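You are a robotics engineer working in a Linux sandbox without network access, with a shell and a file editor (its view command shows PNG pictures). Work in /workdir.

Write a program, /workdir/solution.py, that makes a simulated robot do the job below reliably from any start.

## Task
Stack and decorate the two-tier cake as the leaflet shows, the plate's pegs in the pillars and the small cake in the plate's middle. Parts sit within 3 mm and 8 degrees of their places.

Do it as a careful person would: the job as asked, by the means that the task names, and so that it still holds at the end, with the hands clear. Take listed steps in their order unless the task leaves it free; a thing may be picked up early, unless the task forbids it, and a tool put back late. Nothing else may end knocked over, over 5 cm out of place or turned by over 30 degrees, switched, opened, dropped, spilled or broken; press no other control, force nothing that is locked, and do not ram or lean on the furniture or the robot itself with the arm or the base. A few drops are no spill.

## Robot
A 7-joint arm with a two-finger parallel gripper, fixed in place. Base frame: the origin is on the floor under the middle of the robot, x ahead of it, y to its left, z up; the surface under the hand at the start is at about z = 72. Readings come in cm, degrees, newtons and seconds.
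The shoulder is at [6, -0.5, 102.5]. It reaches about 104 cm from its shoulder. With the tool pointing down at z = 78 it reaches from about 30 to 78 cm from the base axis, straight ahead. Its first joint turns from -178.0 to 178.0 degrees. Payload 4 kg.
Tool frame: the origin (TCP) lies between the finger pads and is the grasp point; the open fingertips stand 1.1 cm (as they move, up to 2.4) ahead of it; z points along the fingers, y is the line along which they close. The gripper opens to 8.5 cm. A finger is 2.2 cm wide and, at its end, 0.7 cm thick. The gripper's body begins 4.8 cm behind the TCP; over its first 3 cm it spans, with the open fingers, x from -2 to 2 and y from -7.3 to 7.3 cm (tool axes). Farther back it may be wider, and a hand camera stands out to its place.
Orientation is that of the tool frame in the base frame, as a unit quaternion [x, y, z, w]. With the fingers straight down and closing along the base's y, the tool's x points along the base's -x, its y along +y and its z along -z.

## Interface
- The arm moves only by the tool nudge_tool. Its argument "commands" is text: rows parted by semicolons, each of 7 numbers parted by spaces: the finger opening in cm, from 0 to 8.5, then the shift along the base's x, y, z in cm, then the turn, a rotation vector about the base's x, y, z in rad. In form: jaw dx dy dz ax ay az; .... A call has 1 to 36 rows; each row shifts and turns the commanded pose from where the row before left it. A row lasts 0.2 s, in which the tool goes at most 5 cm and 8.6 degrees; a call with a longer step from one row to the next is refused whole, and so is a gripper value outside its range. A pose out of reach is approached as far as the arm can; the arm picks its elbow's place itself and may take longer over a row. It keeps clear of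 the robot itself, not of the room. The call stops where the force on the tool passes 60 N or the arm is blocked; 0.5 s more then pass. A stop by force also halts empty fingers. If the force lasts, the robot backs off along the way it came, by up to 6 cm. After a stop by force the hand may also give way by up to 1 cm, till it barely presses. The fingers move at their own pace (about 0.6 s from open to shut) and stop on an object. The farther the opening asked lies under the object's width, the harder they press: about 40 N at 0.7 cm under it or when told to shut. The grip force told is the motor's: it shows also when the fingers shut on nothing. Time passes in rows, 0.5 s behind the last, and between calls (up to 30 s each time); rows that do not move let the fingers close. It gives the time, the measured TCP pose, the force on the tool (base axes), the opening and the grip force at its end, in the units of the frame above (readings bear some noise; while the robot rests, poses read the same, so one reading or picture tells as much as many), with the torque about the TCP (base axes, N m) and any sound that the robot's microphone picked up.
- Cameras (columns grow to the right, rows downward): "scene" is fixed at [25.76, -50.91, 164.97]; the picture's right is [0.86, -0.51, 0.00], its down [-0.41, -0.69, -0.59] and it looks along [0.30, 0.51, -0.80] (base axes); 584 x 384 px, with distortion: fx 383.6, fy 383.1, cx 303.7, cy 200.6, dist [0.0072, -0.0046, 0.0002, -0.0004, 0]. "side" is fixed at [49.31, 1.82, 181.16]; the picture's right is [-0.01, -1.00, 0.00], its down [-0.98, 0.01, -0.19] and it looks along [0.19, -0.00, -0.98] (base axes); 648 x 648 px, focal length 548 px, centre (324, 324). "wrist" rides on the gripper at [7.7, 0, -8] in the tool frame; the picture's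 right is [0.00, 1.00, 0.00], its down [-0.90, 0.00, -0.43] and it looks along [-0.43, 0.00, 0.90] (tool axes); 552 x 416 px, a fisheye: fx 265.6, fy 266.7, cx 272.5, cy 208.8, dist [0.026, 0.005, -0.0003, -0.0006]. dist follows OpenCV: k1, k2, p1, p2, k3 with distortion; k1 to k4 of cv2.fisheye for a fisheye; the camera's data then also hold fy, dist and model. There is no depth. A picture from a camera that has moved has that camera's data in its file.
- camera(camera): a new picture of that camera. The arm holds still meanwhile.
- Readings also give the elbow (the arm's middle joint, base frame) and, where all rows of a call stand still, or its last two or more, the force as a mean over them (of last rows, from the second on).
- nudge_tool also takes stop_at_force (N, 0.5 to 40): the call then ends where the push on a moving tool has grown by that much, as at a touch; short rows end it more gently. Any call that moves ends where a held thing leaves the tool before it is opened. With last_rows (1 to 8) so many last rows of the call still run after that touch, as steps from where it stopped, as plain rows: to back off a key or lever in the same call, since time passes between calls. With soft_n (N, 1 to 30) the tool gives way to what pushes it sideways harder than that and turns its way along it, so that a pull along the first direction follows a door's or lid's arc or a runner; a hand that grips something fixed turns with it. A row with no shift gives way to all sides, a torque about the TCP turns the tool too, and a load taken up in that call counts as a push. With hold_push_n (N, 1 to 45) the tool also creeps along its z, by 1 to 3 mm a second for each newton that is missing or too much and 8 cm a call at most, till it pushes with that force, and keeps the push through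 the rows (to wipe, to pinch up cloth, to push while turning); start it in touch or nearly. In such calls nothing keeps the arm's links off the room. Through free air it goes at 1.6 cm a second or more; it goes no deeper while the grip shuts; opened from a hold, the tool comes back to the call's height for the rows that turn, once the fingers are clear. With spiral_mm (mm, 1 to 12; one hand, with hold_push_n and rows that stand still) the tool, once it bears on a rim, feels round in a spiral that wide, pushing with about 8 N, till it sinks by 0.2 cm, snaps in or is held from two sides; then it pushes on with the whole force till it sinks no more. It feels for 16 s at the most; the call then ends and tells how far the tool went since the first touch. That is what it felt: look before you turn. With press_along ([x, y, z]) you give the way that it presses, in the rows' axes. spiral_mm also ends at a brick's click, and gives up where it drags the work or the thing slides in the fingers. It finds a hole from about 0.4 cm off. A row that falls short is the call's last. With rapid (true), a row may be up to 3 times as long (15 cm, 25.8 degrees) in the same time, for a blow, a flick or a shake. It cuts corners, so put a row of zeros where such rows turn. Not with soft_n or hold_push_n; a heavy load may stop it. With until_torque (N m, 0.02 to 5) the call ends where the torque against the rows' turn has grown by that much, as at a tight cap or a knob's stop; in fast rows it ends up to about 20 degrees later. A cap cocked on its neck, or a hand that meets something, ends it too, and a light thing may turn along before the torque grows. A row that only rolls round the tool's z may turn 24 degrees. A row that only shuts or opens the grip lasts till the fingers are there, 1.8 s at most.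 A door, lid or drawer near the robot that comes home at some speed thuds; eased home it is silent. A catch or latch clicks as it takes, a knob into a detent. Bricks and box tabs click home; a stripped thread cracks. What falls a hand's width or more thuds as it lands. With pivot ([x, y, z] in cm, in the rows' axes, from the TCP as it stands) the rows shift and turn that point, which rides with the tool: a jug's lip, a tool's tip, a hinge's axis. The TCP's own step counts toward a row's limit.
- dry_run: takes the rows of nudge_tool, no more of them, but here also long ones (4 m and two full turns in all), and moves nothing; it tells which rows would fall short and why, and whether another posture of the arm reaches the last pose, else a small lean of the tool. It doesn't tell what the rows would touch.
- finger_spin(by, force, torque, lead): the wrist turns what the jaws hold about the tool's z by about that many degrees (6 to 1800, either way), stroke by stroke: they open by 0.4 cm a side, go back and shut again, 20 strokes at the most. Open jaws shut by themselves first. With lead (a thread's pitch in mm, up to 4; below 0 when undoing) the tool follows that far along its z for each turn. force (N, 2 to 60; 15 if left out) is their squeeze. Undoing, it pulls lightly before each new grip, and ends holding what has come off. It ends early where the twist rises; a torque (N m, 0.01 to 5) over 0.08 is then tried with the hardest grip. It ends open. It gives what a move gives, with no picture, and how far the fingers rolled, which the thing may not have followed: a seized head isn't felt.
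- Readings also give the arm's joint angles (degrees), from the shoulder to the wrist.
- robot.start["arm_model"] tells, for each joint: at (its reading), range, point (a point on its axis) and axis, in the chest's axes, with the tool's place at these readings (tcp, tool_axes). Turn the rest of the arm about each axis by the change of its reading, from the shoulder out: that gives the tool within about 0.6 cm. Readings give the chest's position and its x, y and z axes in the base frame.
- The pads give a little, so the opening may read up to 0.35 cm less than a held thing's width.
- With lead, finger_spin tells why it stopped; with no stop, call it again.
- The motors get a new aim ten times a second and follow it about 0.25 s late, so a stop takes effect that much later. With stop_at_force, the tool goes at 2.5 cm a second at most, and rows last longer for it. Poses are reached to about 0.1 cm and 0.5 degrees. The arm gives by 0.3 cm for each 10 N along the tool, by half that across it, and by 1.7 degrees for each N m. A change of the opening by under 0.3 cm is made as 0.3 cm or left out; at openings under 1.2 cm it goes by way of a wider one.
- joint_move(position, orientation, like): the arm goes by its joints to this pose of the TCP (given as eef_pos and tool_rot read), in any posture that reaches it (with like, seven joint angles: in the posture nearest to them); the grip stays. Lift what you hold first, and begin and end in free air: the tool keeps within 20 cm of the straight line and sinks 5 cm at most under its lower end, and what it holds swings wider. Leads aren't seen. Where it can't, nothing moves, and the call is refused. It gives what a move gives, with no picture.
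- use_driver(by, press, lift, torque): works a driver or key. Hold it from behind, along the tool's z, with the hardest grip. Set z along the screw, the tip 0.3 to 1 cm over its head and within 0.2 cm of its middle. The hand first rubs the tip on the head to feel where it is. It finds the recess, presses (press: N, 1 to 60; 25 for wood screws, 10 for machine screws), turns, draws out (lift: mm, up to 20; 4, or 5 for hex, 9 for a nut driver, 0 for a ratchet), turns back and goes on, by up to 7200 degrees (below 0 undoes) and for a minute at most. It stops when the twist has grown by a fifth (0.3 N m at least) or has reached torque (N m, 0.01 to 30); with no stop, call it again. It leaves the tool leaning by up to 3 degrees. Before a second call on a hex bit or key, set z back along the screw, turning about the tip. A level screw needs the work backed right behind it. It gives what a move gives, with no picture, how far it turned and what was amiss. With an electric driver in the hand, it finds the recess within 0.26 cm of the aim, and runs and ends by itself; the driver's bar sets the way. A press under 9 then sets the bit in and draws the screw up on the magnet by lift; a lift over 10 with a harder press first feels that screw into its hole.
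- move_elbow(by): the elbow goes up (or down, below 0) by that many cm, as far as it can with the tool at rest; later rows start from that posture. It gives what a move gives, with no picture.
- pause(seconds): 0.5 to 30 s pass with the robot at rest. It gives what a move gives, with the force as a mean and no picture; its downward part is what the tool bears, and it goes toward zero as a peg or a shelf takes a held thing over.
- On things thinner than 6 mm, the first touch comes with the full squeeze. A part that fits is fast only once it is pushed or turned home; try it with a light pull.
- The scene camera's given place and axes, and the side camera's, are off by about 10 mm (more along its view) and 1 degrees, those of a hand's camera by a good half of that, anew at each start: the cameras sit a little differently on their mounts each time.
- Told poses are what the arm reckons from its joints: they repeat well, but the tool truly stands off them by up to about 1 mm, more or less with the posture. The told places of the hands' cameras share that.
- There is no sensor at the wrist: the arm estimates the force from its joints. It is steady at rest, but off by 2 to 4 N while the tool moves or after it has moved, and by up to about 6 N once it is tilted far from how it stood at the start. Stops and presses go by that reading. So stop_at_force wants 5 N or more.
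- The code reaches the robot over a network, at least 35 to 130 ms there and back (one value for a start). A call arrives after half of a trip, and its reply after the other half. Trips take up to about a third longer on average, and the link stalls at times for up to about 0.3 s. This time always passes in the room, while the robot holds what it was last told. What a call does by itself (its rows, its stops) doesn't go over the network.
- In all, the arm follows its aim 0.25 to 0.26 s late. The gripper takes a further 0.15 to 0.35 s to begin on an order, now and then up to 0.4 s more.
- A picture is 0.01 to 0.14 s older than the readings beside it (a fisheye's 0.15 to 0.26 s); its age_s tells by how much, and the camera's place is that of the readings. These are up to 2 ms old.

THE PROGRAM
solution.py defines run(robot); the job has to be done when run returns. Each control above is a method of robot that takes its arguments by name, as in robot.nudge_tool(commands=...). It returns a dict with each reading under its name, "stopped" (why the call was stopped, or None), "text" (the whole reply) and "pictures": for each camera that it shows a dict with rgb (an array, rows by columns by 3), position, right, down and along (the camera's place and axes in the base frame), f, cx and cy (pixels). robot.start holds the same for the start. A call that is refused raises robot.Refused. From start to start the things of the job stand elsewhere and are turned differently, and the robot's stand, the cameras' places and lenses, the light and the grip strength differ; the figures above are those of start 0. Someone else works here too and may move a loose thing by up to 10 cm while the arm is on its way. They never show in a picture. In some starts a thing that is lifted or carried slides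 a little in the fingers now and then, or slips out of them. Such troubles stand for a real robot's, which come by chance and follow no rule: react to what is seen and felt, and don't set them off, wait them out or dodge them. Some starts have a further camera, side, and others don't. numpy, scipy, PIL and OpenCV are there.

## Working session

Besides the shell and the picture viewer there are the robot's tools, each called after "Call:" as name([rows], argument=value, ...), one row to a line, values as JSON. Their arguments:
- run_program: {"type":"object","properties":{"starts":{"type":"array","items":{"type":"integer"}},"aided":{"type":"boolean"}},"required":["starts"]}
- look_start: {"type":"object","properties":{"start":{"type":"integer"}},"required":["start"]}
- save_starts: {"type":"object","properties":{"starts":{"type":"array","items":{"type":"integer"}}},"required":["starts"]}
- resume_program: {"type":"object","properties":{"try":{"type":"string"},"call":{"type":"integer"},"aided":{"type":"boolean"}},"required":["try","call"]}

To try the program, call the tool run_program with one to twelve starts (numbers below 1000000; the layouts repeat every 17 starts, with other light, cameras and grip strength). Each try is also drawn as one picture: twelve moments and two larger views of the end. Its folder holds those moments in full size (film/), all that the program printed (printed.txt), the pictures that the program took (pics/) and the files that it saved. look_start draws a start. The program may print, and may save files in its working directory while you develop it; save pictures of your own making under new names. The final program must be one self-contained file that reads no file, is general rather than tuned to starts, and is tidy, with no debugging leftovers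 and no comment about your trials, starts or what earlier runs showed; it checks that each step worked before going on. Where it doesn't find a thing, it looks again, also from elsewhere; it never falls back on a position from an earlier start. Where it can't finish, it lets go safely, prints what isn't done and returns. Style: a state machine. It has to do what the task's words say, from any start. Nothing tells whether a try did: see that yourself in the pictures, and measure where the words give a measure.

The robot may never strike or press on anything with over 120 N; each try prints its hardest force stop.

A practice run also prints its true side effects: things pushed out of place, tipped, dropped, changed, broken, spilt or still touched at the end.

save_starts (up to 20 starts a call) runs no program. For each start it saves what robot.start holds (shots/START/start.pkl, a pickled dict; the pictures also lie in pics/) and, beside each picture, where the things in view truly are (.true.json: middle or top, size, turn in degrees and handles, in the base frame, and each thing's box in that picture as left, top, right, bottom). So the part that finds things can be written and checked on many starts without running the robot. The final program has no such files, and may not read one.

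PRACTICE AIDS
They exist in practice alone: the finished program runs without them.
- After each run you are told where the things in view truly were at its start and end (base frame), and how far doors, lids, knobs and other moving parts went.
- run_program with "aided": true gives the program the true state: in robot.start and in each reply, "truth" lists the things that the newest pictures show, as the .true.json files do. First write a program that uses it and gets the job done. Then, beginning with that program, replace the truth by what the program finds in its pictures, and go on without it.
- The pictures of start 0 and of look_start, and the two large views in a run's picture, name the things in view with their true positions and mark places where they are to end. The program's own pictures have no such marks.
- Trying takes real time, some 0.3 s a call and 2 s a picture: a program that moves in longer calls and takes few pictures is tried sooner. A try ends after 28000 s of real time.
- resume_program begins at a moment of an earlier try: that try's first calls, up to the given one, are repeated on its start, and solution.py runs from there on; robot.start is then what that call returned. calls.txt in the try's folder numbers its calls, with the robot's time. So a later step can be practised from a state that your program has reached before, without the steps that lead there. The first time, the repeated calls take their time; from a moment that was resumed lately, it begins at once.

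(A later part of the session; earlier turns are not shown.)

View /workdir/v/m.png

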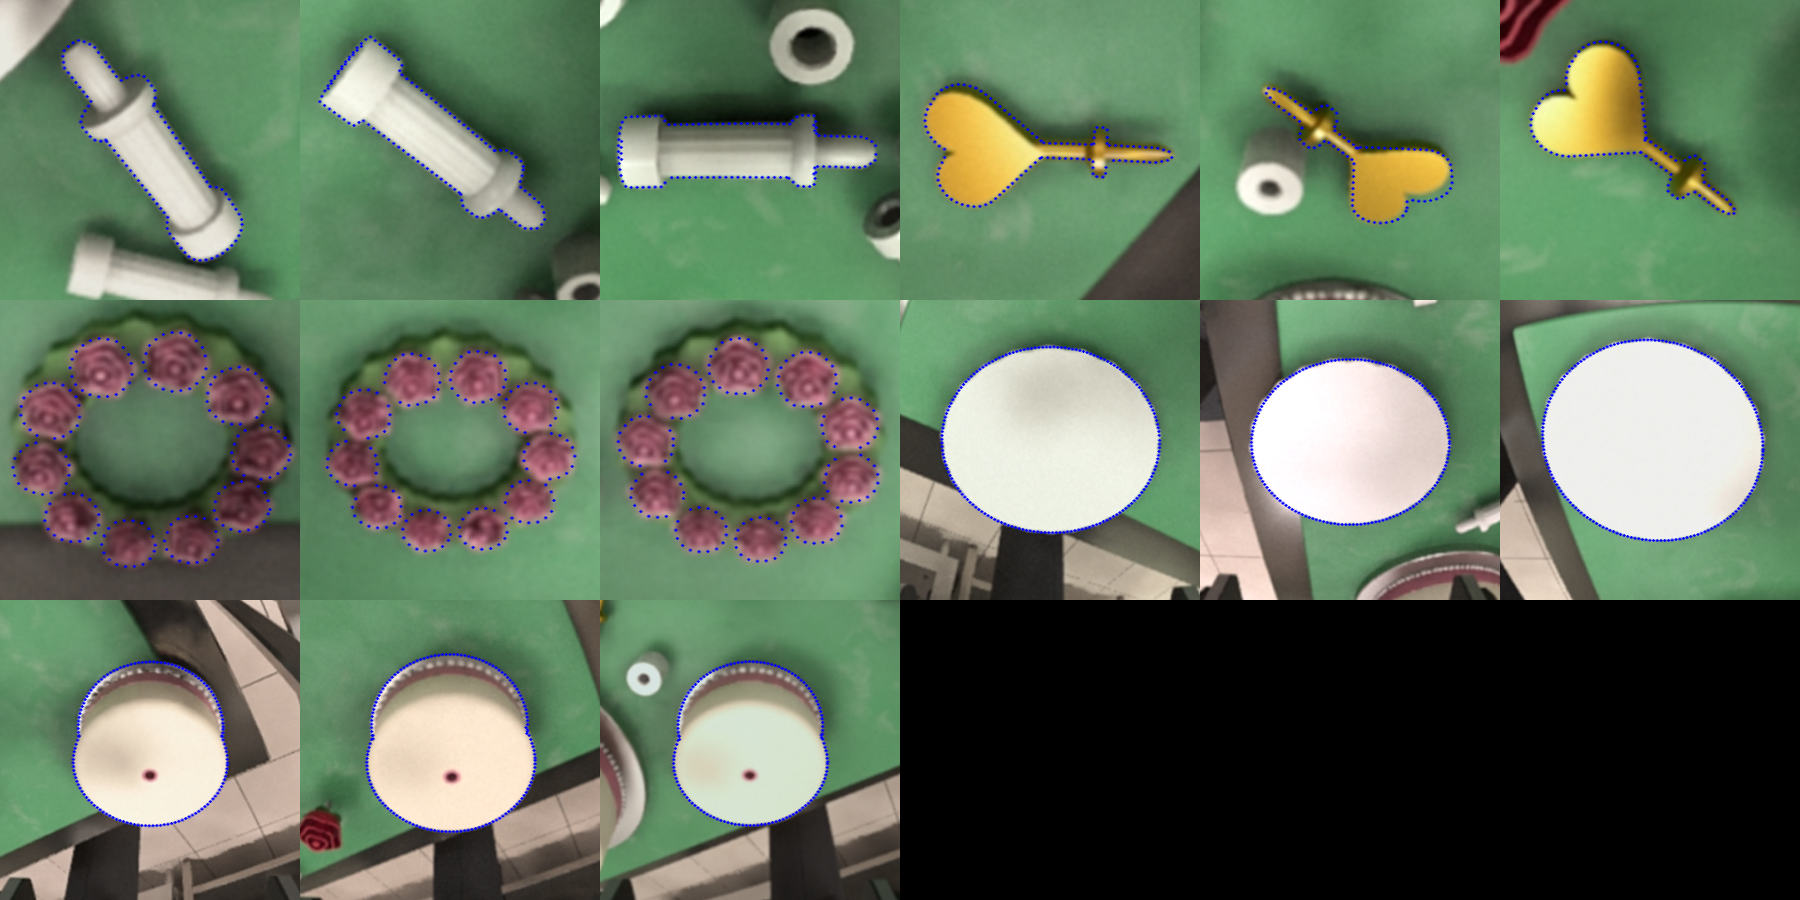

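```bash
cd /workdir && wc -l src/*.py dev/*.py && cat src/10_geometry.py src/20_arm.py
```

```text
   140 src/10_geometry.py
   287 src/20_arm.py
   116 src/30_camera.py
   126 src/40_parts.py
    93 src/50_sight.py
   173 src/55_search.py
    56 src/58_calibration.py
   221 src/60_scene.py
   186 src/70_pincher.py
    33 src/90_job.py
    22 dev/cam.py
    53 dev/collect.py
    48 dev/ds.py
    23 dev/e1.py
    46 dev/hooks.py
    19 dev/lay.py
   120 dev/lib0.py
    11 dev/mont.py
    21 dev/rp.py
    43 dev/spy.py
    11 dev/t1.py
    41 dev/t_cal.py
    28 dev/t_cal2.py
    17 dev/t_fit.py
    15 dev/t_heart.py
     6 dev/t_kin.py
    38 dev/t_plan.py
    18 dev/t_search.py
    38 dev/t_shape.py
    19 dev/tr.py
  2068 total
"""Stack and decorate the two-tier cake with one arm and its wrist camera.

The job is a state machine (class Job). Lengths are in cm, in the robot's base frame
unless a frame is named. A part's own frame has its origin in the middle of its foot
and its z along its upright axis.
"""
import itertools
import math
from dataclasses import dataclass, field

import cv2
import numpy as np
from scipy.optimize import least_squares
from scipy.spatial.transform import Rotation


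class Setback(Exception):
    """A step did not work out; the state machine looks again and retries it."""


# ---------------------------------------------------------------------- geometry

EX, EY, UP = np.eye(3)


def norm(v):
    return np.linalg.norm(v, axis=-1)


def unit(v):
    v = np.asarray(v, float)
    return v / np.maximum(norm(v), 1e-12)[..., None]


def level(v):
    """The horizontal part of a vector."""
    return np.asarray(v, float) * [1, 1, 0]


def heading(azimuth, dip=0.0):
    """The direction at an azimuth, dipping below the horizontal (degrees)."""
    a, d = math.radians(azimuth), math.radians(dip)
    return np.array([math.cos(a) * math.cos(d), math.sin(a) * math.cos(d), -math.sin(d)])


def azimuth_of(v):
    return math.degrees(math.atan2(v[1], v[0]))


def wrap(angle, period=360.0):
    return (angle + period / 2) % period - period / 2


def angle_between(a, b):
    return math.degrees(math.acos(np.clip(unit(a) @ unit(b), -1, 1)))


def spin(axis, degrees):
    return Rotation.from_rotvec(unit(axis) * math.radians(degrees)).as_matrix()


def axes(z, x):
    """The rotation with this z axis whose x axis comes nearest to x."""
    z = unit(z)
    x = unit(x - z * np.dot(x, z))
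    return np.column_stack([x, np.cross(z, x), z])


def circle(radius, z=0.0, count=48):
    a = np.arange(count) * 2 * np.pi / count
    return np.column_stack([radius * np.cos(a), radius * np.sin(a), np.full(count, float(z))])


def cheapest(costs, count):
    """The indices of the lowest finite costs, in order."""
    return [int(index) for index in np.argsort(costs)[:count] if np.isfinite(costs[index])]


class Pose:
    """A rigid frame; calling it maps points from that frame to its parent."""

    def __init__(self, p=(0, 0, 0), R=np.eye(3)):
        self.p, self.R = np.array(p, float), np.array(R, float)
        self.x, self.y, self.z = self.R.T

    def __call__(self, points):
        return np.asarray(points, float) @ self.R.T + self.p

    def __mul__(self, other):
        return Pose(self(other.p), self.R @ other.R)

    def inverse(self):
        return Pose(-self.p @ self.R, self.R.T)

    def moved(self, shift):
        return Pose(self.p + shift, self.R)

    def turned(self, rotation, about):
        return Pose(rotation @ (self.p - about) + about, rotation @ self.R)

    def turn_to(self, other):
        """The rotation vector that takes this frame's axes to the other's."""
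        return Rotation.from_matrix(other.R @ self.R.T).as_rotvec()

    def towards(self, other, share):
        turn = Rotation.from_rotvec(share * self.turn_to(other)).as_matrix()
        return Pose(self.p + share * (other.p - self.p), turn @ self.R)


def upright(p, yaw=0.0):
    return Pose(p, spin(UP, yaw))


# A solid is a function that gives the distance of points from its surface.

def box(pose, low, high):
    middle, half = np.add(high, low) / 2, np.subtract(high, low) / 2
    local = pose.inverse()

    def distance(points):
        d = np.abs(local(points) - middle) - half
        return norm(np.maximum(d, 0)) + np.minimum(d.max(-1), 0)
    return distance


def cylinder(pose, radius, low, high):
    local = pose.inverse()

    def distance(points):
        q = local(points)
        side = np.hypot(q[..., 0], q[..., 1]) - radius
        end = np.abs(q[..., 2] - (low + high) / 2) - (high - low) / 2
        return np.hypot(np.maximum(side, 0), np.maximum(end, 0)) + np.minimum(np.maximum(side, end), 0)
    return distance


def clearance(solids, centres, radii):
    """The least distance between the solids and each set of balls."""
    return np.min([(solid(centres) - radii).min(-1) for solid in solids], axis=0)


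# ---------------------------------------------------------------------- the arm

JAW_OPEN = 8.5
PAD_HALF_WIDTH = 1.1
PAD_THICKNESS = 0.75
CAMERA_SEAT = np.array([7.7, 0.0, -8.0])


def fingertip(gap):
    """How far the fingertips stand ahead of the TCP at an opening."""
    return math.sqrt(5.75 ** 2 - (gap / 2 - 0.57) ** 2) - 3.3


def finger_balls(gap):
    """Balls (x, y, z, radius; tool frame) that fill both fingers."""
    tip, y = fingertip(gap), gap / 2
    balls = [(x, y + out, tip, 0.0) for x in (-1.1, 1.1) for out in (0, PAD_THICKNESS)]
    balls += [(x, y + 0.38, tip - back, 0.38) for x in (-0.75, 0, 0.75) for back in (0.38, 1.1, 1.9, 2.7, 3.4)]
    elbow = 5.2 + 0.15 * gap
    for x in (-0.7, 0.7):
        balls += [(x, y + 1.0, tip - 3.0, 0.6), (x, y + 1.6, tip - 4.2, 0.8), (x, y + 2.4, tip - 5.1, 0.7),
                  (x, (y + 2.4 + elbow) / 2, (tip - 11.9) / 2, 0.8), (x, elbow, -6.8, 0.8), (x, 4.6, -8.4, 0.9),
                  (1.8 * x, y + 0.9, tip - 4.6, 0.6), (1.8 * x, y / 2 + 1.1, (tip - 10.6) / 2, 0.6)]
    balls = np.array(balls)
    return np.vstack([balls, balls * [1, -1, 1, 1]])


def hand_balls(gap):
    """Balls that fill the fingers, the palm, the camera and the wrist."""
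    palm = [(0, y, -6.8, 2.0) for y in (-2, 0, 2)] + [(0, 0, z, 4.0) for z in (-11.5, -14)]
    camera = [(7.7, y, -9, 2.2) for y in (-1, 1)] + [(5, 0, -11, 2.0)]
    wrist = [(0, 0, z, 4.8) for z in np.arange(-18, -32, -3.25)]
    return np.vstack([finger_balls(gap), palm, camera, wrist])


def hand_clearance(solids, poses, balls):
    """For each tool pose, the clearance of balls that ride with the tool."""
    p, R = np.array([pose.p for pose in poses]), np.array([pose.R for pose in poses])
    return clearance(solids, balls[:, :3] @ R.transpose(0, 2, 1) + p[:, None], balls[:, 3])


class Kinematics:
    """Forward and inverse kinematics of the shoulder-elbow-wrist arm (radians)."""

    def __init__(self, start):
        model, chest = start['arm_model'], np.array(start['chest position'], float)
        self.zero, self.limits = np.radians(model['at']), np.radians(model['range'])
        self.points, self.axes = np.array(model['point']) + chest, unit(model['axis'])
        self.tool = Pose(np.array(model['tcp']) + chest, Rotation.from_quat(start['tool_rot']).as_matrix())
        self.shoulder = np.append(self.points[0, :2], self.points[1, 2])
        self.lengths = norm(np.diff([*self.points[1::2], self.tool.p], axis=0))

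    def forward(self, q):
        """Tool positions and rotations, joint points and joint axes for rows of joint angles."""
        R, t = np.tile(np.eye(3), (len(q), 1, 1)), np.zeros((len(q), 3))
        points, joint_axes = [], []
        for point, axis, angle in zip(self.points, self.axes, (q - self.zero).T):
            points.append(R @ point + t)
            joint_axes.append(R @ axis)
            R = R @ Rotation.from_rotvec(angle[:, None] * axis).as_matrix()
            t = points[-1] - R @ point
        return R @ self.tool.p + t, R @ self.tool.R, np.stack(points, 1), np.stack(joint_axes, 1)

    def pose(self, q):
        p, R = self.forward(q[None])[:2]
        return Pose(p[0], R[0])

    def postures(self, poses):
        """Rough joint angles [pose, variant] for some elbow swivels and both wrist flips, and their strain."""
        p, R = np.array([pose.p for pose in poses]), np.array([pose.R for pose in poses])
        upper, fore, hand = self.lengths
        reach = p - hand * R[:, :, 2] - self.shoulder
        span, along = norm(reach), unit(reach)
        rise = unit(UP - along * along[:, 2:])
        lead = (span ** 2 + upper ** 2 - fore ** 2) / (2 * span)
        bulge = np.sqrt(np.maximum(upper ** 2 - lead ** 2, 0))
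        angles, strains = [], []
        for swivel in np.radians([0, -20, 20, -40, 40]):
            elbow = along * lead[:, None] + bulge[:, None] * (math.cos(swivel) * rise
                                                              + math.sin(swivel) * np.cross(along, rise))
            q1 = np.arctan2(elbow[:, 1], elbow[:, 0])
            q2 = np.arccos(np.clip(elbow[:, 2] / upper, -1, 1))
            link = Rotation.from_euler('ZY', np.column_stack([q1, q2]))
            forearm = link.inv().apply(unit(reach - elbow))
            q3, q4 = np.arctan2(forearm[:, 1], forearm[:, 0]), np.arccos(np.clip(forearm[:, 2], -1, 1))
            link = link * Rotation.from_euler('ZY', np.column_stack([q3, q4]))
            W = link.inv().as_matrix() @ (R * [-1, -1, 1])
            for flip in (1, -1):
                q5 = np.arctan2(flip * W[:, 1, 2], flip * W[:, 0, 2])
                q6 = flip * np.arccos(np.clip(W[:, 2, 2], -1, 1))
                q7 = np.arctan2(flip * W[:, 2, 1], -flip * W[:, 2, 0])
                q = np.column_stack([q1, q2, -q3, q4, -q5, q6, -q7])
                room = np.degrees(np.minimum(q - self.limits[:, 0], self.limits[:, 1] - q))
                room[:, 5] = np.minimum(room[:, 5], np.degrees(np.abs(q6)) - 8)
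                strain = (np.maximum(1 - room / [30, 30, 30, 20, 50, 15, 40], 0) ** 2).sum(1)
                strain += 1.5 * swivel ** 2 + 0.1 * q5 ** 2 + 0.02 * q7 ** 2
                angles.append(q)
                strains.append(np.where((room.min(1) > 2) & (span < upper + fore - 0.2), strain, np.inf))
        return np.stack(angles, 1), np.stack(strains, 1)

    def exact(self, q, pose):
        """The joint angles next to q that put the tool at the pose."""
        for _ in range(8):
            p, R, points, joint_axes = (value[0] for value in self.forward(q[None]))
            error = np.append(pose.p - p, 30 * Pose(p, R).turn_to(pose))
            jacobian = np.vstack([np.cross(joint_axes, p - points).T, 30 * joint_axes.T])
            q = q + jacobian.T @ np.linalg.solve(jacobian @ jacobian.T + 3 * np.eye(6), error)
        return q

    def body(self, q, balls):
        """Centres and radii of the balls on the tool and along the forearm, for rows of joint angles."""
        p, R, points, _ = self.forward(q)
        share = np.linspace(0, 1, 7)[:, None]
        forearm = points[:, 3, None] * (1 - share) + points[:, 5, None] * share
        centres = np.concatenate([balls[:, :3] @ R.transpose(0, 2, 1) + p[:, None], forearm], 1)
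        return centres, np.append(balls[:, 3], np.full(len(share), 5.5))


class Arm:
    """Moves the tool and keeps the latest readings."""

    def __init__(self, robot):
        self.robot = robot
        self.kinematics = Kinematics(robot.start)
        self.jaw = JAW_OPEN
        self.load = np.zeros((0, 4))
        self._read(robot.start)
        self.aim = self.pose

    def _read(self, reply):
        self.pose = Pose(reply['eef_pos'], Rotation.from_quat(reply['tool_rot']).as_matrix())
        self.q = np.radians(reply['joint angles'])
        self.gap, self.squeeze = reply['finger_gap'], reply['gripper_force']
        self.force = np.array(reply['contact_force'], float)
        self.stopped = reply['stopped']

    def balls(self):
        return np.vstack([hand_balls(self.gap), self.load])

    def rows(self, rows, **options):
        """Run rows of (opening, shift, turn) in one call."""
        text = '; '.join(' '.join(f'{value:.4f}' for value in (jaw, *shift, *turn)) for jaw, shift, turn in rows)
        self._read(self.robot.nudge_tool(commands=text, **options))
        for self.jaw, shift, turn in rows:
            self.aim = Pose(self.aim.p + shift, Rotation.from_rotvec(turn).as_matrix() @ self.aim.R)
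        if self.stopped or not self.is_at(self.aim, 0.6, 3):
            self.aim = self.pose

    def is_at(self, pose, within, degrees):
        return norm(pose.p - self.pose.p) < within and np.degrees(norm(self.pose.turn_to(pose))) < degrees

    def set_jaw(self, opening):
        self.rows([(min(max(opening, 0.0), JAW_OPEN), np.zeros(3), np.zeros(3))])

    def pinch(self, width, press):
        """Shut the fingers on a rigid part, press cm under its width; True if they have met it."""
        for deeper in (0, 0.3):
            self.set_jaw(width - press - deeper)
            self.rest()
            if self.squeeze > 4:
                break
        return self.squeeze > 4 and width - 0.6 < self.gap < width + 0.7

    def rest(self):
        """Stand still until the arm has settled."""
        self._read(self.robot.pause(seconds=0.5))

    def _stride(self, goal, speed, **options):
        shift, turn = goal.p - self.aim.p, self.aim.turn_to(goal)
        count = max(1, math.ceil(max(norm(shift) / (0.2 * speed), np.degrees(norm(turn)) / min(8, 0.8 * speed))))
        self.rows([(self.jaw, shift / count, turn / count)] * min(count, 36), **options)
        return count <= 36

    def line(self, goal, speed=20.0):
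        """Move straight to a pose at a speed in cm/s."""
        misses = 0
        while misses < 3:
            if self._stride(goal, speed) and self.is_at(goal, 0.45, 2):
                return
            if self.stopped and 'held thing' not in self.stopped:
                break
            misses += self.aim is self.pose
        raise Setback(f'the tool did not get to its goal ({self.stopped or "out of reach"})')

    def trim(self, goal):
        """Take out what the tool stands off a pose that it has just been sent to."""
        for _ in range(2):
            if not self.is_at(goal, 0.05, 0.3):
                self.rows([(self.jaw, goal.p - self.pose.p, self.pose.turn_to(goal))])

    def feel(self, goal, speed=0.8, force=5.0):
        """Move slowly to a pose; True if something was touched on the way."""
        while not (self._stride(goal, speed, stop_at_force=force) or self.stopped):
            pass
        return bool(self.stopped)

    def strain(self, tracks, solids, onward=False):
        """For each track (poses to pass on straight moves) the strain of the easiest posture, and how it begins.

        With onward, the tracks begin where the arm stands, in the posture that it has.
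        """
        q, strain = self.kinematics.postures([pose for track in tracks for pose in track])
        able = np.isfinite(strain)
        if able.any():
            clear = clearance(solids, *self.kinematics.body(q[able], np.zeros((0, 4))))
            strain[able] += np.where(clear > 0.5, np.maximum(1 - clear / 5, 0), np.inf)
        q = q.reshape(len(tracks), -1, *q.shape[1:])
        strain = strain.reshape(q.shape[:3]).max(1)
        strain[np.abs(np.diff(q, axis=1)).max((1, 3), initial=0) > 1.2] = np.inf
        change = norm(q[:, 0] - self.q)
        strain += np.where(change == change.min(1, keepdims=True), 0, np.inf) if onward else 0.03 * change
        best, index = strain.argmin(1), np.arange(len(tracks))
        return strain[index, best], q[index, 0, best]

    def rate(self, tracks, solids, balls, least, ample, onward=False):
        """The cost of each track: its strain, plus more the less room the balls on the tool have."""
        clear = hand_clearance(solids, [pose for track in tracks for pose in track], balls).reshape(len(tracks), -1).min(1)
        costs = np.where(clear > least, 2 * np.maximum((ample - clear) / (ample - least), 0) ** 2, np.inf)
        free = np.flatnonzero(np.isfinite(costs))
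        if len(free):
            costs[free] += self.strain([tracks[index] for index in free], solids, onward)[0]
        return costs

    def travel_to_best(self, tracks, costs, solids):
        """Go to the beginning of the cheapest track that can be got to; gives its index."""
        for index in cheapest(costs, 6):
            way = self._way(tracks[index], solids)
            if way:
                for start, end in zip(way, way[1:]):
                    self._swing(start, end, tracks[index][0] if end is way[-1] else self.kinematics.pose(end))
                self.line(tracks[index][0])
                return index
        raise Setback('there is no clear way to a pose')

    def travel(self, track, solids):
        self.travel_to_best([track], [0.0], solids)

    def _way(self, track, solids):
        """The postures to pass, by the joints, on the lowest clear way to a track; None if there is none."""
        goal = track[0]
        strain, rough = self.strain([track], solids)
        if not np.isfinite(strain[0]):
            return None
        last = self.kinematics.exact(rough[0], goal)
        if self._is_clear([self.q, last], solids):
            return [self.q, last]
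        for rise, pull in sorted(itertools.product((4, 8, 13, 19, 26), (0, 8, 16)), key=sum):
            height = max(self.pose.p[2], goal.p[2]) + rise
            over = [self.kinematics.exact(q, pose.moved(UP * (height - pose.p[2]) - pull * unit(level(pose.p))))
                    for q, pose in ((self.q, self.pose), (last, goal))]
            if self._is_clear([self.q, *over, last], solids):
                return [self.q, *over, last]
        return None

    def _is_clear(self, way, solids):
        q = np.vstack([np.linspace(a, b, 2 + int(np.abs(b - a).max() / 0.04)) for a, b in zip(way, way[1:])])
        limits = self.kinematics.limits
        if (np.array(way[1:]) < limits[:, 0]).any() or (np.array(way[1:]) > limits[:, 1]).any():
            return False
        centres, radii = self.kinematics.body(q, self.balls())
        clear = clearance(solids, centres, radii)
        wanted = np.minimum(2.5, np.minimum(*(clear[end] - 0.3 + 0.3 * norm(centres - centres[end]).max(1)
                                              for end in (0, -1))))
        return bool((clear >= wanted).all())

    def _swing(self, start, end, pose, depth=0):
        """Go by the joints from one posture to the next, in halves where the robot would take a detour."""
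        track = self.kinematics.forward(np.linspace(start, end, 9))[0]
        direct = (norm(track - np.linspace(track[0], track[-1], 9)).max() < 14
                  and track[:, 2].min() > min(track[0, 2], track[-1, 2]) - 3)
        if direct:
            try:
                self._read(self.robot.joint_move(position=pose.p.tolist(), like=np.degrees(end).tolist(),
                                                 orientation=Rotation.from_matrix(pose.R).as_quat().tolist()))
                self.aim = self.pose
            except self.robot.Refused:
                direct = False
        if not direct:
            if depth >= 3:
                raise Setback('the arm refuses a move')
            middle = (start + end) / 2
            self._swing(start, middle, self.kinematics.pose(middle), depth + 1)
            self._swing(middle, end, pose, depth + 1)
        elif not self.is_at(pose, 2.0, 6):
            raise Setback(f'the arm stopped on its way ({self.stopped})')
```

```bash
cd /workdir && cat src/30_camera.py src/40_parts.py src/50_sight.py
```

```text
# ---------------------------------------------------------------------- the camera

BOARD_COLOUR = np.array([92, 140, 98], np.float32)


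class View:
    """One picture of the wrist camera."""

    def __init__(self, picture, tool, gap, camera):
        self.rgb = camera.balanced(cv2.GaussianBlur(picture['rgb'].astype(np.float32), (0, 0), 0.5))
        self.told = Pose(picture['position'], np.column_stack([picture[k] for k in ('right', 'down', 'along')]))
        self.focal = np.array([picture['f'], picture['fy']])
        self.centre = np.array([picture['cx'], picture['cy']])
        self.distortion = np.array(picture['dist'], float)
        self.tool, self.gap, self.camera = tool, gap, camera
        self._open, self._shadings = None, {}

    @property
    def pose(self):
        return self.told * self.camera.correction

    def _stretch(self, angle):
        return 1 + angle ** 2 * np.polyval(self.distortion[::-1], angle ** 2)

    def project(self, points):
        pose = self.pose
        q = (np.asarray(points, float) - pose.p) @ pose.R
        radius = np.hypot(q[..., 0], q[..., 1]) + 1e-9
        angle = np.minimum(np.arctan2(radius, q[..., 2]), 1.8)
        return q[..., :2] * (angle * self._stretch(angle) / radius)[..., None] * self.focal + self.centre

    def rays(self, pixels):
        m = (np.asarray(pixels, float) - self.centre) / self.focal
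        angle = radius = norm(m) + 1e-9
        for _ in range(6):
            angle = radius / self._stretch(angle)
        return np.concatenate([m * (np.sin(angle) / radius)[..., None], np.cos(angle)[..., None]], -1) @ self.pose.R.T

    def on_level(self, pixels, height):
        """Where the rays through pixels meet a horizontal plane."""
        rays, eye = self.rays(pixels), self.pose.p
        return eye + rays * ((height - eye[2]) / np.minimum(rays[..., 2], -1e-3))[..., None]

    @property
    def open(self):
        """1 where the picture shows the room, 0 on the fingers and outside the lens's circle."""
        if self._open is None or self._open[0] is not self.camera.correction:
            rows, columns = np.indices(self.rgb.shape[:2])
            mask = (np.hypot(columns - self.centre[0], rows - self.centre[1]) < 1.08 * self.focal[0]).astype(np.float32)
            balls = finger_balls(self.gap)
            centres = self.tool(balls[:, :3])
            radii = self.focal[0] * (balls[:, 3] + self.camera.doubt) / norm(centres - self.pose.p)
            for pixel, radius in zip(self.project(centres), radii):
                cv2.circle(mask, tuple(int(value) for value in pixel), int(radius), 0, -1)
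            self._open = self.camera.correction, mask
        return self._open[1]

    def shading(self, colour):
        """How well each pixel matches a colour, from 0 to 1."""
        if colour not in self._shadings:
            self._shadings[colour] = colour(*cv2.split(self.rgb)).astype(np.float32)
        return self._shadings[colour]

    def sample(self, image, points):
        return sample(image, self.project(points))

    def shows(self, points):
        return self.sample(self.open, points) > 0.99


def sample(image, pixels):
    """The image's values at any array of pixel positions."""
    flat = np.asarray(pixels, np.float32).reshape(-1, 2)
    padded = np.resize(flat, (len(flat) // 1024 + 1, 1024, 2))
    values = cv2.remap(image, padded, None, cv2.INTER_LINEAR).reshape(-1, *image.shape[2:])
    return values[:len(flat)].reshape(np.shape(pixels)[:-1] + image.shape[2:])


def grid(pose, half_x, half_y, step):
    """Points of a pose's xy plane, in rows and columns."""
    x, y = (step * np.arange(-round(half / step), round(half / step) + 1) for half in (half_x, half_y))
    return pose.p + x[:, None, None] * pose.x + y[None, :, None] * pose.y


class Camera:
    """Takes wrist pictures and knows how far the camera sits off its told place."""

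    def __init__(self, arm):
        self.arm = arm
        self.correction = Pose()
        self.doubt = 0.8
        self.gain = np.ones(3, np.float32)

    def balanced(self, rgb):
        """The picture scaled so that the green board has its standard colour."""
        board = rgb[(rgb[..., 1] > 1.15 * rgb[..., 0]) & (rgb[..., 1] > 1.1 * rgb[..., 2]) & (rgb[..., 1] > 70)]
        if len(board) > 8000:
            self.gain = BOARD_COLOUR / np.median(board, axis=0)
        return rgb * self.gain

    def look(self):
        self.arm.rest()
        picture = self.arm.robot.camera(camera='wrist')['pictures']['wrist']
        return View(picture, self.arm.pose, self.arm.gap, self)


def viewpoint(target, distance, azimuth, lean, sight=10.0):
    """The tool pose that shows a target from a distance, the camera on the tool's side at that azimuth.

    The tool leans by so many degrees towards the camera's side; the target lies sight degrees
    off the tool's z, seen from the camera.
    """
    R = axes(heading(azimuth, 90 - lean), heading(azimuth, -lean))
    seen = CAMERA_SEAT + distance * np.array([-math.sin(math.radians(sight)), 0, math.cos(math.radians(sight))])
    return Pose(target - R @ seen, R)

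# ---------------------------------------------------------------------- the parts

TABLE_TOP = 72.0
BOARD_TOP = 73.0
BOARD_HALF = np.array([17.0, 36.0])
HOLDER_PLACES = np.array([(-0.65, -15, 0), (10.35, -14.5, 0), (10.87, 13.5, 0),
                          (9.37, 19.5, 0), (10.87, 25.5, 0), (9.37, 31.5, 0)])
LARGE_HEIGHT = 7.72
HOLES = np.array([(0, 0, 0), (1, 1, 0), (-1, 1, 0), (-1, -1, 0), (1, -1, 0)]) * 3.4
SPIGOT = 2.0

# Weights of red, green and blue that make a colour's edges stand out against the board.
WHITE = np.array([0.5, -0.68, 0.5], np.float32)
RED = np.array([1, -1, 0], np.float32)
GOLD = np.array([0.8, -0.28, -0.35], np.float32)


def ramp(value, low, high):
    return np.clip((value - low) / (high - low), 0, 1)


def is_green(r, g, b):
    return ramp((g - np.maximum(r, b)) / (g + 20), 0.06, 0.16)


def is_pale(r, g, b):
    return (1 - is_green(r, g, b)) * ramp(np.minimum(np.minimum(r, g), b), 90, 130)


def is_red(r, g, b):
    return ramp((r - g) / (r + g + 30), 0.22, 0.34) * ramp(b - g, -25, -10)


def is_pink(r, g, b):
    return ramp((r - g) / (r + g + 30), 0.02, 0.12) * ramp(b - g, -15, 0)


def is_gold(r, g, b):
    glare = 0.8 * ramp(np.minimum(r, g), 150, 180) * (1 - is_green(r, g, b))
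    return np.maximum(ramp((np.minimum(r, g) - b) / (r + 30), 0.1, 0.25), glare)


def lathe(*profile, count=24):
    """The corners of a round convex piece with these (radius, z) steps."""
    return np.vstack([circle(radius, z, count) for radius, z in profile])


def petals(*profile):
    """Like lathe, with five bulges."""
    corners = lathe(*profile, count=30)
    bulge = 0.07 * np.cos(5 * np.arctan2(corners[:, 1], corners[:, 0]))
    return corners + level(corners) * bulge[:, None]


def heart_half(side):
    rim = np.vstack([circle(1.05, count=24)[:, :2] + (1.05, 6.25), [(0, 3.85)]])
    return np.array([(side * x, y, z) for x, z in rim for y in (-0.25, 0.25)])


@dataclass(eq=False)
class Kind:
    """What is known beforehand about a sort of part."""
    name: str
    pieces: list                 # convex pieces that make its silhouette
    drums: list                  # (radius, low, high) of the cylinders that bound it
    rests: tuple = ()            # (tilt, height of its middle, height of its widest level) on a flat top
    period: float = 0.0          # degrees after which its upright look repeats; 0 if it is round
    holders: tuple = ()          # the holders that it may stand in
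    colour: object = is_pale
    tint: np.ndarray = field(default_factory=WHITE.copy)

    @property
    def height(self):
        return max(high for _, _, high in self.drums)

    @property
    def size(self):
        return max(self.height, 2 * max(radius for radius, _, _ in self.drums))

    def middle(self, pose):
        return pose([0, 0, self.height / 2])

    def resting(self, middle, yaw, tilt):
        R = spin(UP, yaw) @ spin(EX, tilt)
        return Pose(middle - R[:, 2] * self.height / 2, R)

    def solids(self, pose):
        if self is HEART:
            return [cylinder(pose, *drum) for drum in self.drums[:2]] + [box(pose, (-2.1, -0.3, 4.6), (2.1, 0.3, 7.3))]
        return [cylinder(pose, *drum) for drum in self.drums]

    def balls(self, pose):
        """Balls that roughly fill the part."""
        balls = []
        for radius, low, high in self.drums:
            size = min(radius, (high - low) / 2)
            for z in np.linspace(low + size, high - size, math.ceil((high - low) / size / 2 + 0.2)):
                balls += [(*point, size) for point in pose(circle(radius - size, z, 1 if radius - size < 0.2 else 16))]
        return np.array(balls)


HOLDER = Kind('holder', [lathe((1.15, 0), (1.15, 2.25))], [(1.15, 0, 2.25)])
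LARGE = Kind('large cake',
             [lathe((10.5, 0), (10.5, 0.6), count=72), lathe((8.5, 0.6), (8.5, 7.2), (8.0, 7.72), count=72)],
             [(10.5, 0, 0.7), (9.0, 0, 2.2), (8.55, 0, LARGE_HEIGHT)], [(0, LARGE_HEIGHT / 2, 7.4)])
SMALL = Kind('small cake',
             [lathe((5.25, 0), (5.25, 0.3), count=48), lathe((4.78, 0), (4.78, 4.9), (4.4, 5.3), count=48)],
             [(5.3, 0, 0.9), (4.8, 0, 5.3)], [(0, 2.65, 5.0)])
PLATE = Kind('separator plate', [lathe((6.76, 1.2), (6.76, 1.5), count=72)], [(6.8, 1.0, 1.5)], [(0, 0.75, 1.5)])
PILLAR = Kind('pillar',
              [lathe((0.3, 0), (0.5, 0.35), (0.5, 2)), lathe((1.15, 2), (1.15, 2.5), (0.88, 2.8)),
               lathe((0.88, 2), (0.88, 8)), lathe((1.15, 6.8), (1.15, 8))],
              [(0.5, 0, 2), (1.15, 2, 2.6), (0.9, 2, 8), (1.15, 6.8, 8)], [(90.5, 1.15, 1.15)], holders=(2, 3, 4, 5))
ROSE = Kind('rose',
            [np.vstack([petals((1.25, 2.3), (1.82, 3.7)), lathe((1.35, 4.2), (0.8, 4.6))]),
             lathe((0.1, 0), (0.26, 0.5), (0.26, 1.9), count=12)],
            [(0.3, 0, 2), (1.85, 2, 4.1), (1.3, 4, 4.7)], [(0, 2.35, 3.7), (60, 1.3, 1.9)], 72,
            colour=is_red, tint=RED)
WREATH = Kind('wreath', [lathe((0.55, 0.6), (0.58, 1.0), count=12) + place for place in circle(2.24, count=10)],
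              [(2.8, 0, 1.2)], [(0, 0.6, 1.0)], 36, colour=is_pink, tint=RED)
HEART = Kind('heart',
             [lathe((0.08, 0), (0.24, 0.5), (0.24, 4.2), count=12), lathe((0.8, 2), (0.8, 2.35)),
              heart_half(1), heart_half(-1)],
             [(0.25, 0, 4.8), (0.8, 2, 2.35), (2.1, 5.2, 7.3)], [(96, 0.68, 0.65)], 180, holders=(1,),
             colour=is_gold, tint=GOLD)

# ---------------------------------------------------------------------- measuring in pictures

def outline(view, pieces, pose, spacing=3.0):
    """Points (part frame) along a part's silhouette in a view, and the outward normals there."""
    hulls, points, normals, owners = [], [], [], []
    for number, piece in enumerate(pieces):
        pixels = view.project(pose(piece))
        order = cv2.convexHull(pixels.astype(np.float32), returnPoints=False)[:, 0]
        corners, hull = piece[order], pixels[order]
        sides = np.roll(hull, -1, 0) - hull
        outward = unit(sides[:, ::-1] * [1, -1])
        ends = np.cumsum(norm(sides))
        along = np.arange(spacing / 2, ends[-1], spacing)
        side = np.searchsorted(ends, along)
        share = ((ends[side] - along) / norm(sides)[side])[:, None]
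        points.append(corners[side] * share + np.roll(corners, -1, 0)[side] * (1 - share))
        normals.append(outward[side])
        owners.append(np.full(len(side), number))
        hulls.append((outward, (outward * hull).sum(1)))
    points, normals, owners = np.vstack(points), np.vstack(normals), np.concatenate(owners)
    beside = view.project(pose(points)) + 2 * normals
    free = view.shows(pose(points))
    for number, (outward, limits) in enumerate(hulls):
        free &= (owners == number) | ((beside @ outward.T - limits).max(1) > 0.5)
    return points[free], normals[free]


def edges(image, pixels, normals, reach):
    """How far along each normal the image falls off most clearly, and by how much it falls there."""
    offsets = np.arange(-reach - 2, reach + 2.1, 0.5)
    across = normals[:, None, ::-1] * [1, -1]
    line = pixels[:, None] + offsets[:, None] * normals[:, None]
    profile = sum(sample(image, line + aside * across) for aside in (-1, 0, 1)) / 3
    fall, offsets = profile[:, :-6] - profile[:, 6:], offsets[3:-3]
    peaks = (fall[:, 1:-1] >= fall[:, :-2]) & (fall[:, 1:-1] >= fall[:, 2:])
    best = 1 + (peaks * fall[:, 1:-1] * np.exp(-0.5 * (offsets[1:-1] / reach) ** 2)).argmax(1)
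    index = np.arange(len(pixels))
    before, at, after = (fall[index, best + step] for step in (-1, 0, 1))
    shift = np.clip(0.25 * (after - before) / np.maximum(2 * at - before - after, 1e-3), -0.25, 0.25)
    return offsets[best] + shift, at * peaks[index, best - 1]


def fit(kind, guess, views, leeway, frame=None, reaches=(8, 5, 3, 2.5)):
    """Move a guessed pose till the part's silhouette lies on the edges in the views.

    leeway: how far it may plausibly shift along and turn about the frame's axes (cm, degrees).
    Gives the pose and the share of the silhouette that edges confirm in each view.
    """
    frame = np.eye(3) if frame is None else frame
    middle = kind.middle(guess)

    def placed(change):
        shift, turn = frame @ (change * leeway)[:3], frame @ np.radians(change * leeway)[3:]
        return guess.turned(Rotation.from_rotvec(turn).as_matrix(), middle).moved(shift)

    def misses(change):
        pose = placed(change)
        return np.concatenate([((view.project(pose(points)) - marks) * normals).sum(1)
                               for view, points, normals, marks, _ in found])

    change, images = np.zeros(6), [view.rgb @ kind.tint for view in views]
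    for reach in reaches:
        found = []
        for view, image in zip(views, images):
            points, normals = outline(view, kind.pieces, placed(change))
            pixels = view.project(placed(change)(points))
            offsets, falls = edges(image, pixels, normals, reach)
            found.append((view, points, normals, pixels + offsets[:, None] * normals, np.clip(falls / 15 - 0.4, 0, 1)))
        clarity = np.concatenate([entry[-1] for entry in found])
        for _ in range(3):
            miss = misses(change)
            slopes = np.column_stack([(misses(change + 1e-3 * step) - miss) * 1e3 for step in np.eye(6)])
            weights = clarity / (1 + (miss / (0.3 * reach)) ** 2) / (0.5 * reach) ** 2
            change -= np.linalg.solve((slopes.T * weights) @ slopes + np.eye(6), (slopes.T * weights) @ miss + change)
    confirmed = np.split((np.abs(misses(change)) < 1.5) & (clarity > 0.4), np.cumsum([len(entry[1]) for entry in found]))
    return placed(change), np.array([hits.mean() if len(hits) > 8 else 0.0 for hits in confirmed[:-1]])


def dark_dots(view, middle, half, step=0.04):
    """The centres of the round dark marks on a pale level surface around a point."""
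    points = grid(Pose(middle), half, half, step)
    shade = view.sample(view.rgb[..., 1], points)
    size = int(2.2 / step) | 1
    ground = cv2.morphologyEx(cv2.blur(shade, (5, 5)), cv2.MORPH_CLOSE, np.ones((size, size), np.uint8))
    dark = ((shade < 0.72 * ground) & (ground > 130)).astype(np.uint8)
    dots = []
    for contour in cv2.findContours(dark, cv2.RETR_LIST, cv2.CHAIN_APPROX_NONE)[0]:
        moments = cv2.moments(contour)
        radius = step * math.sqrt(moments['m00'] / math.pi)
        if 0.25 < radius < 0.9 and step * cv2.minEnclosingCircle(contour)[1] < 1.3 * radius:
            dots.append(points[0, 0] + step * np.array([moments['m01'], moments['m10'], 0]) / moments['m00'])
    return np.reshape(dots, (-1, 3))
```

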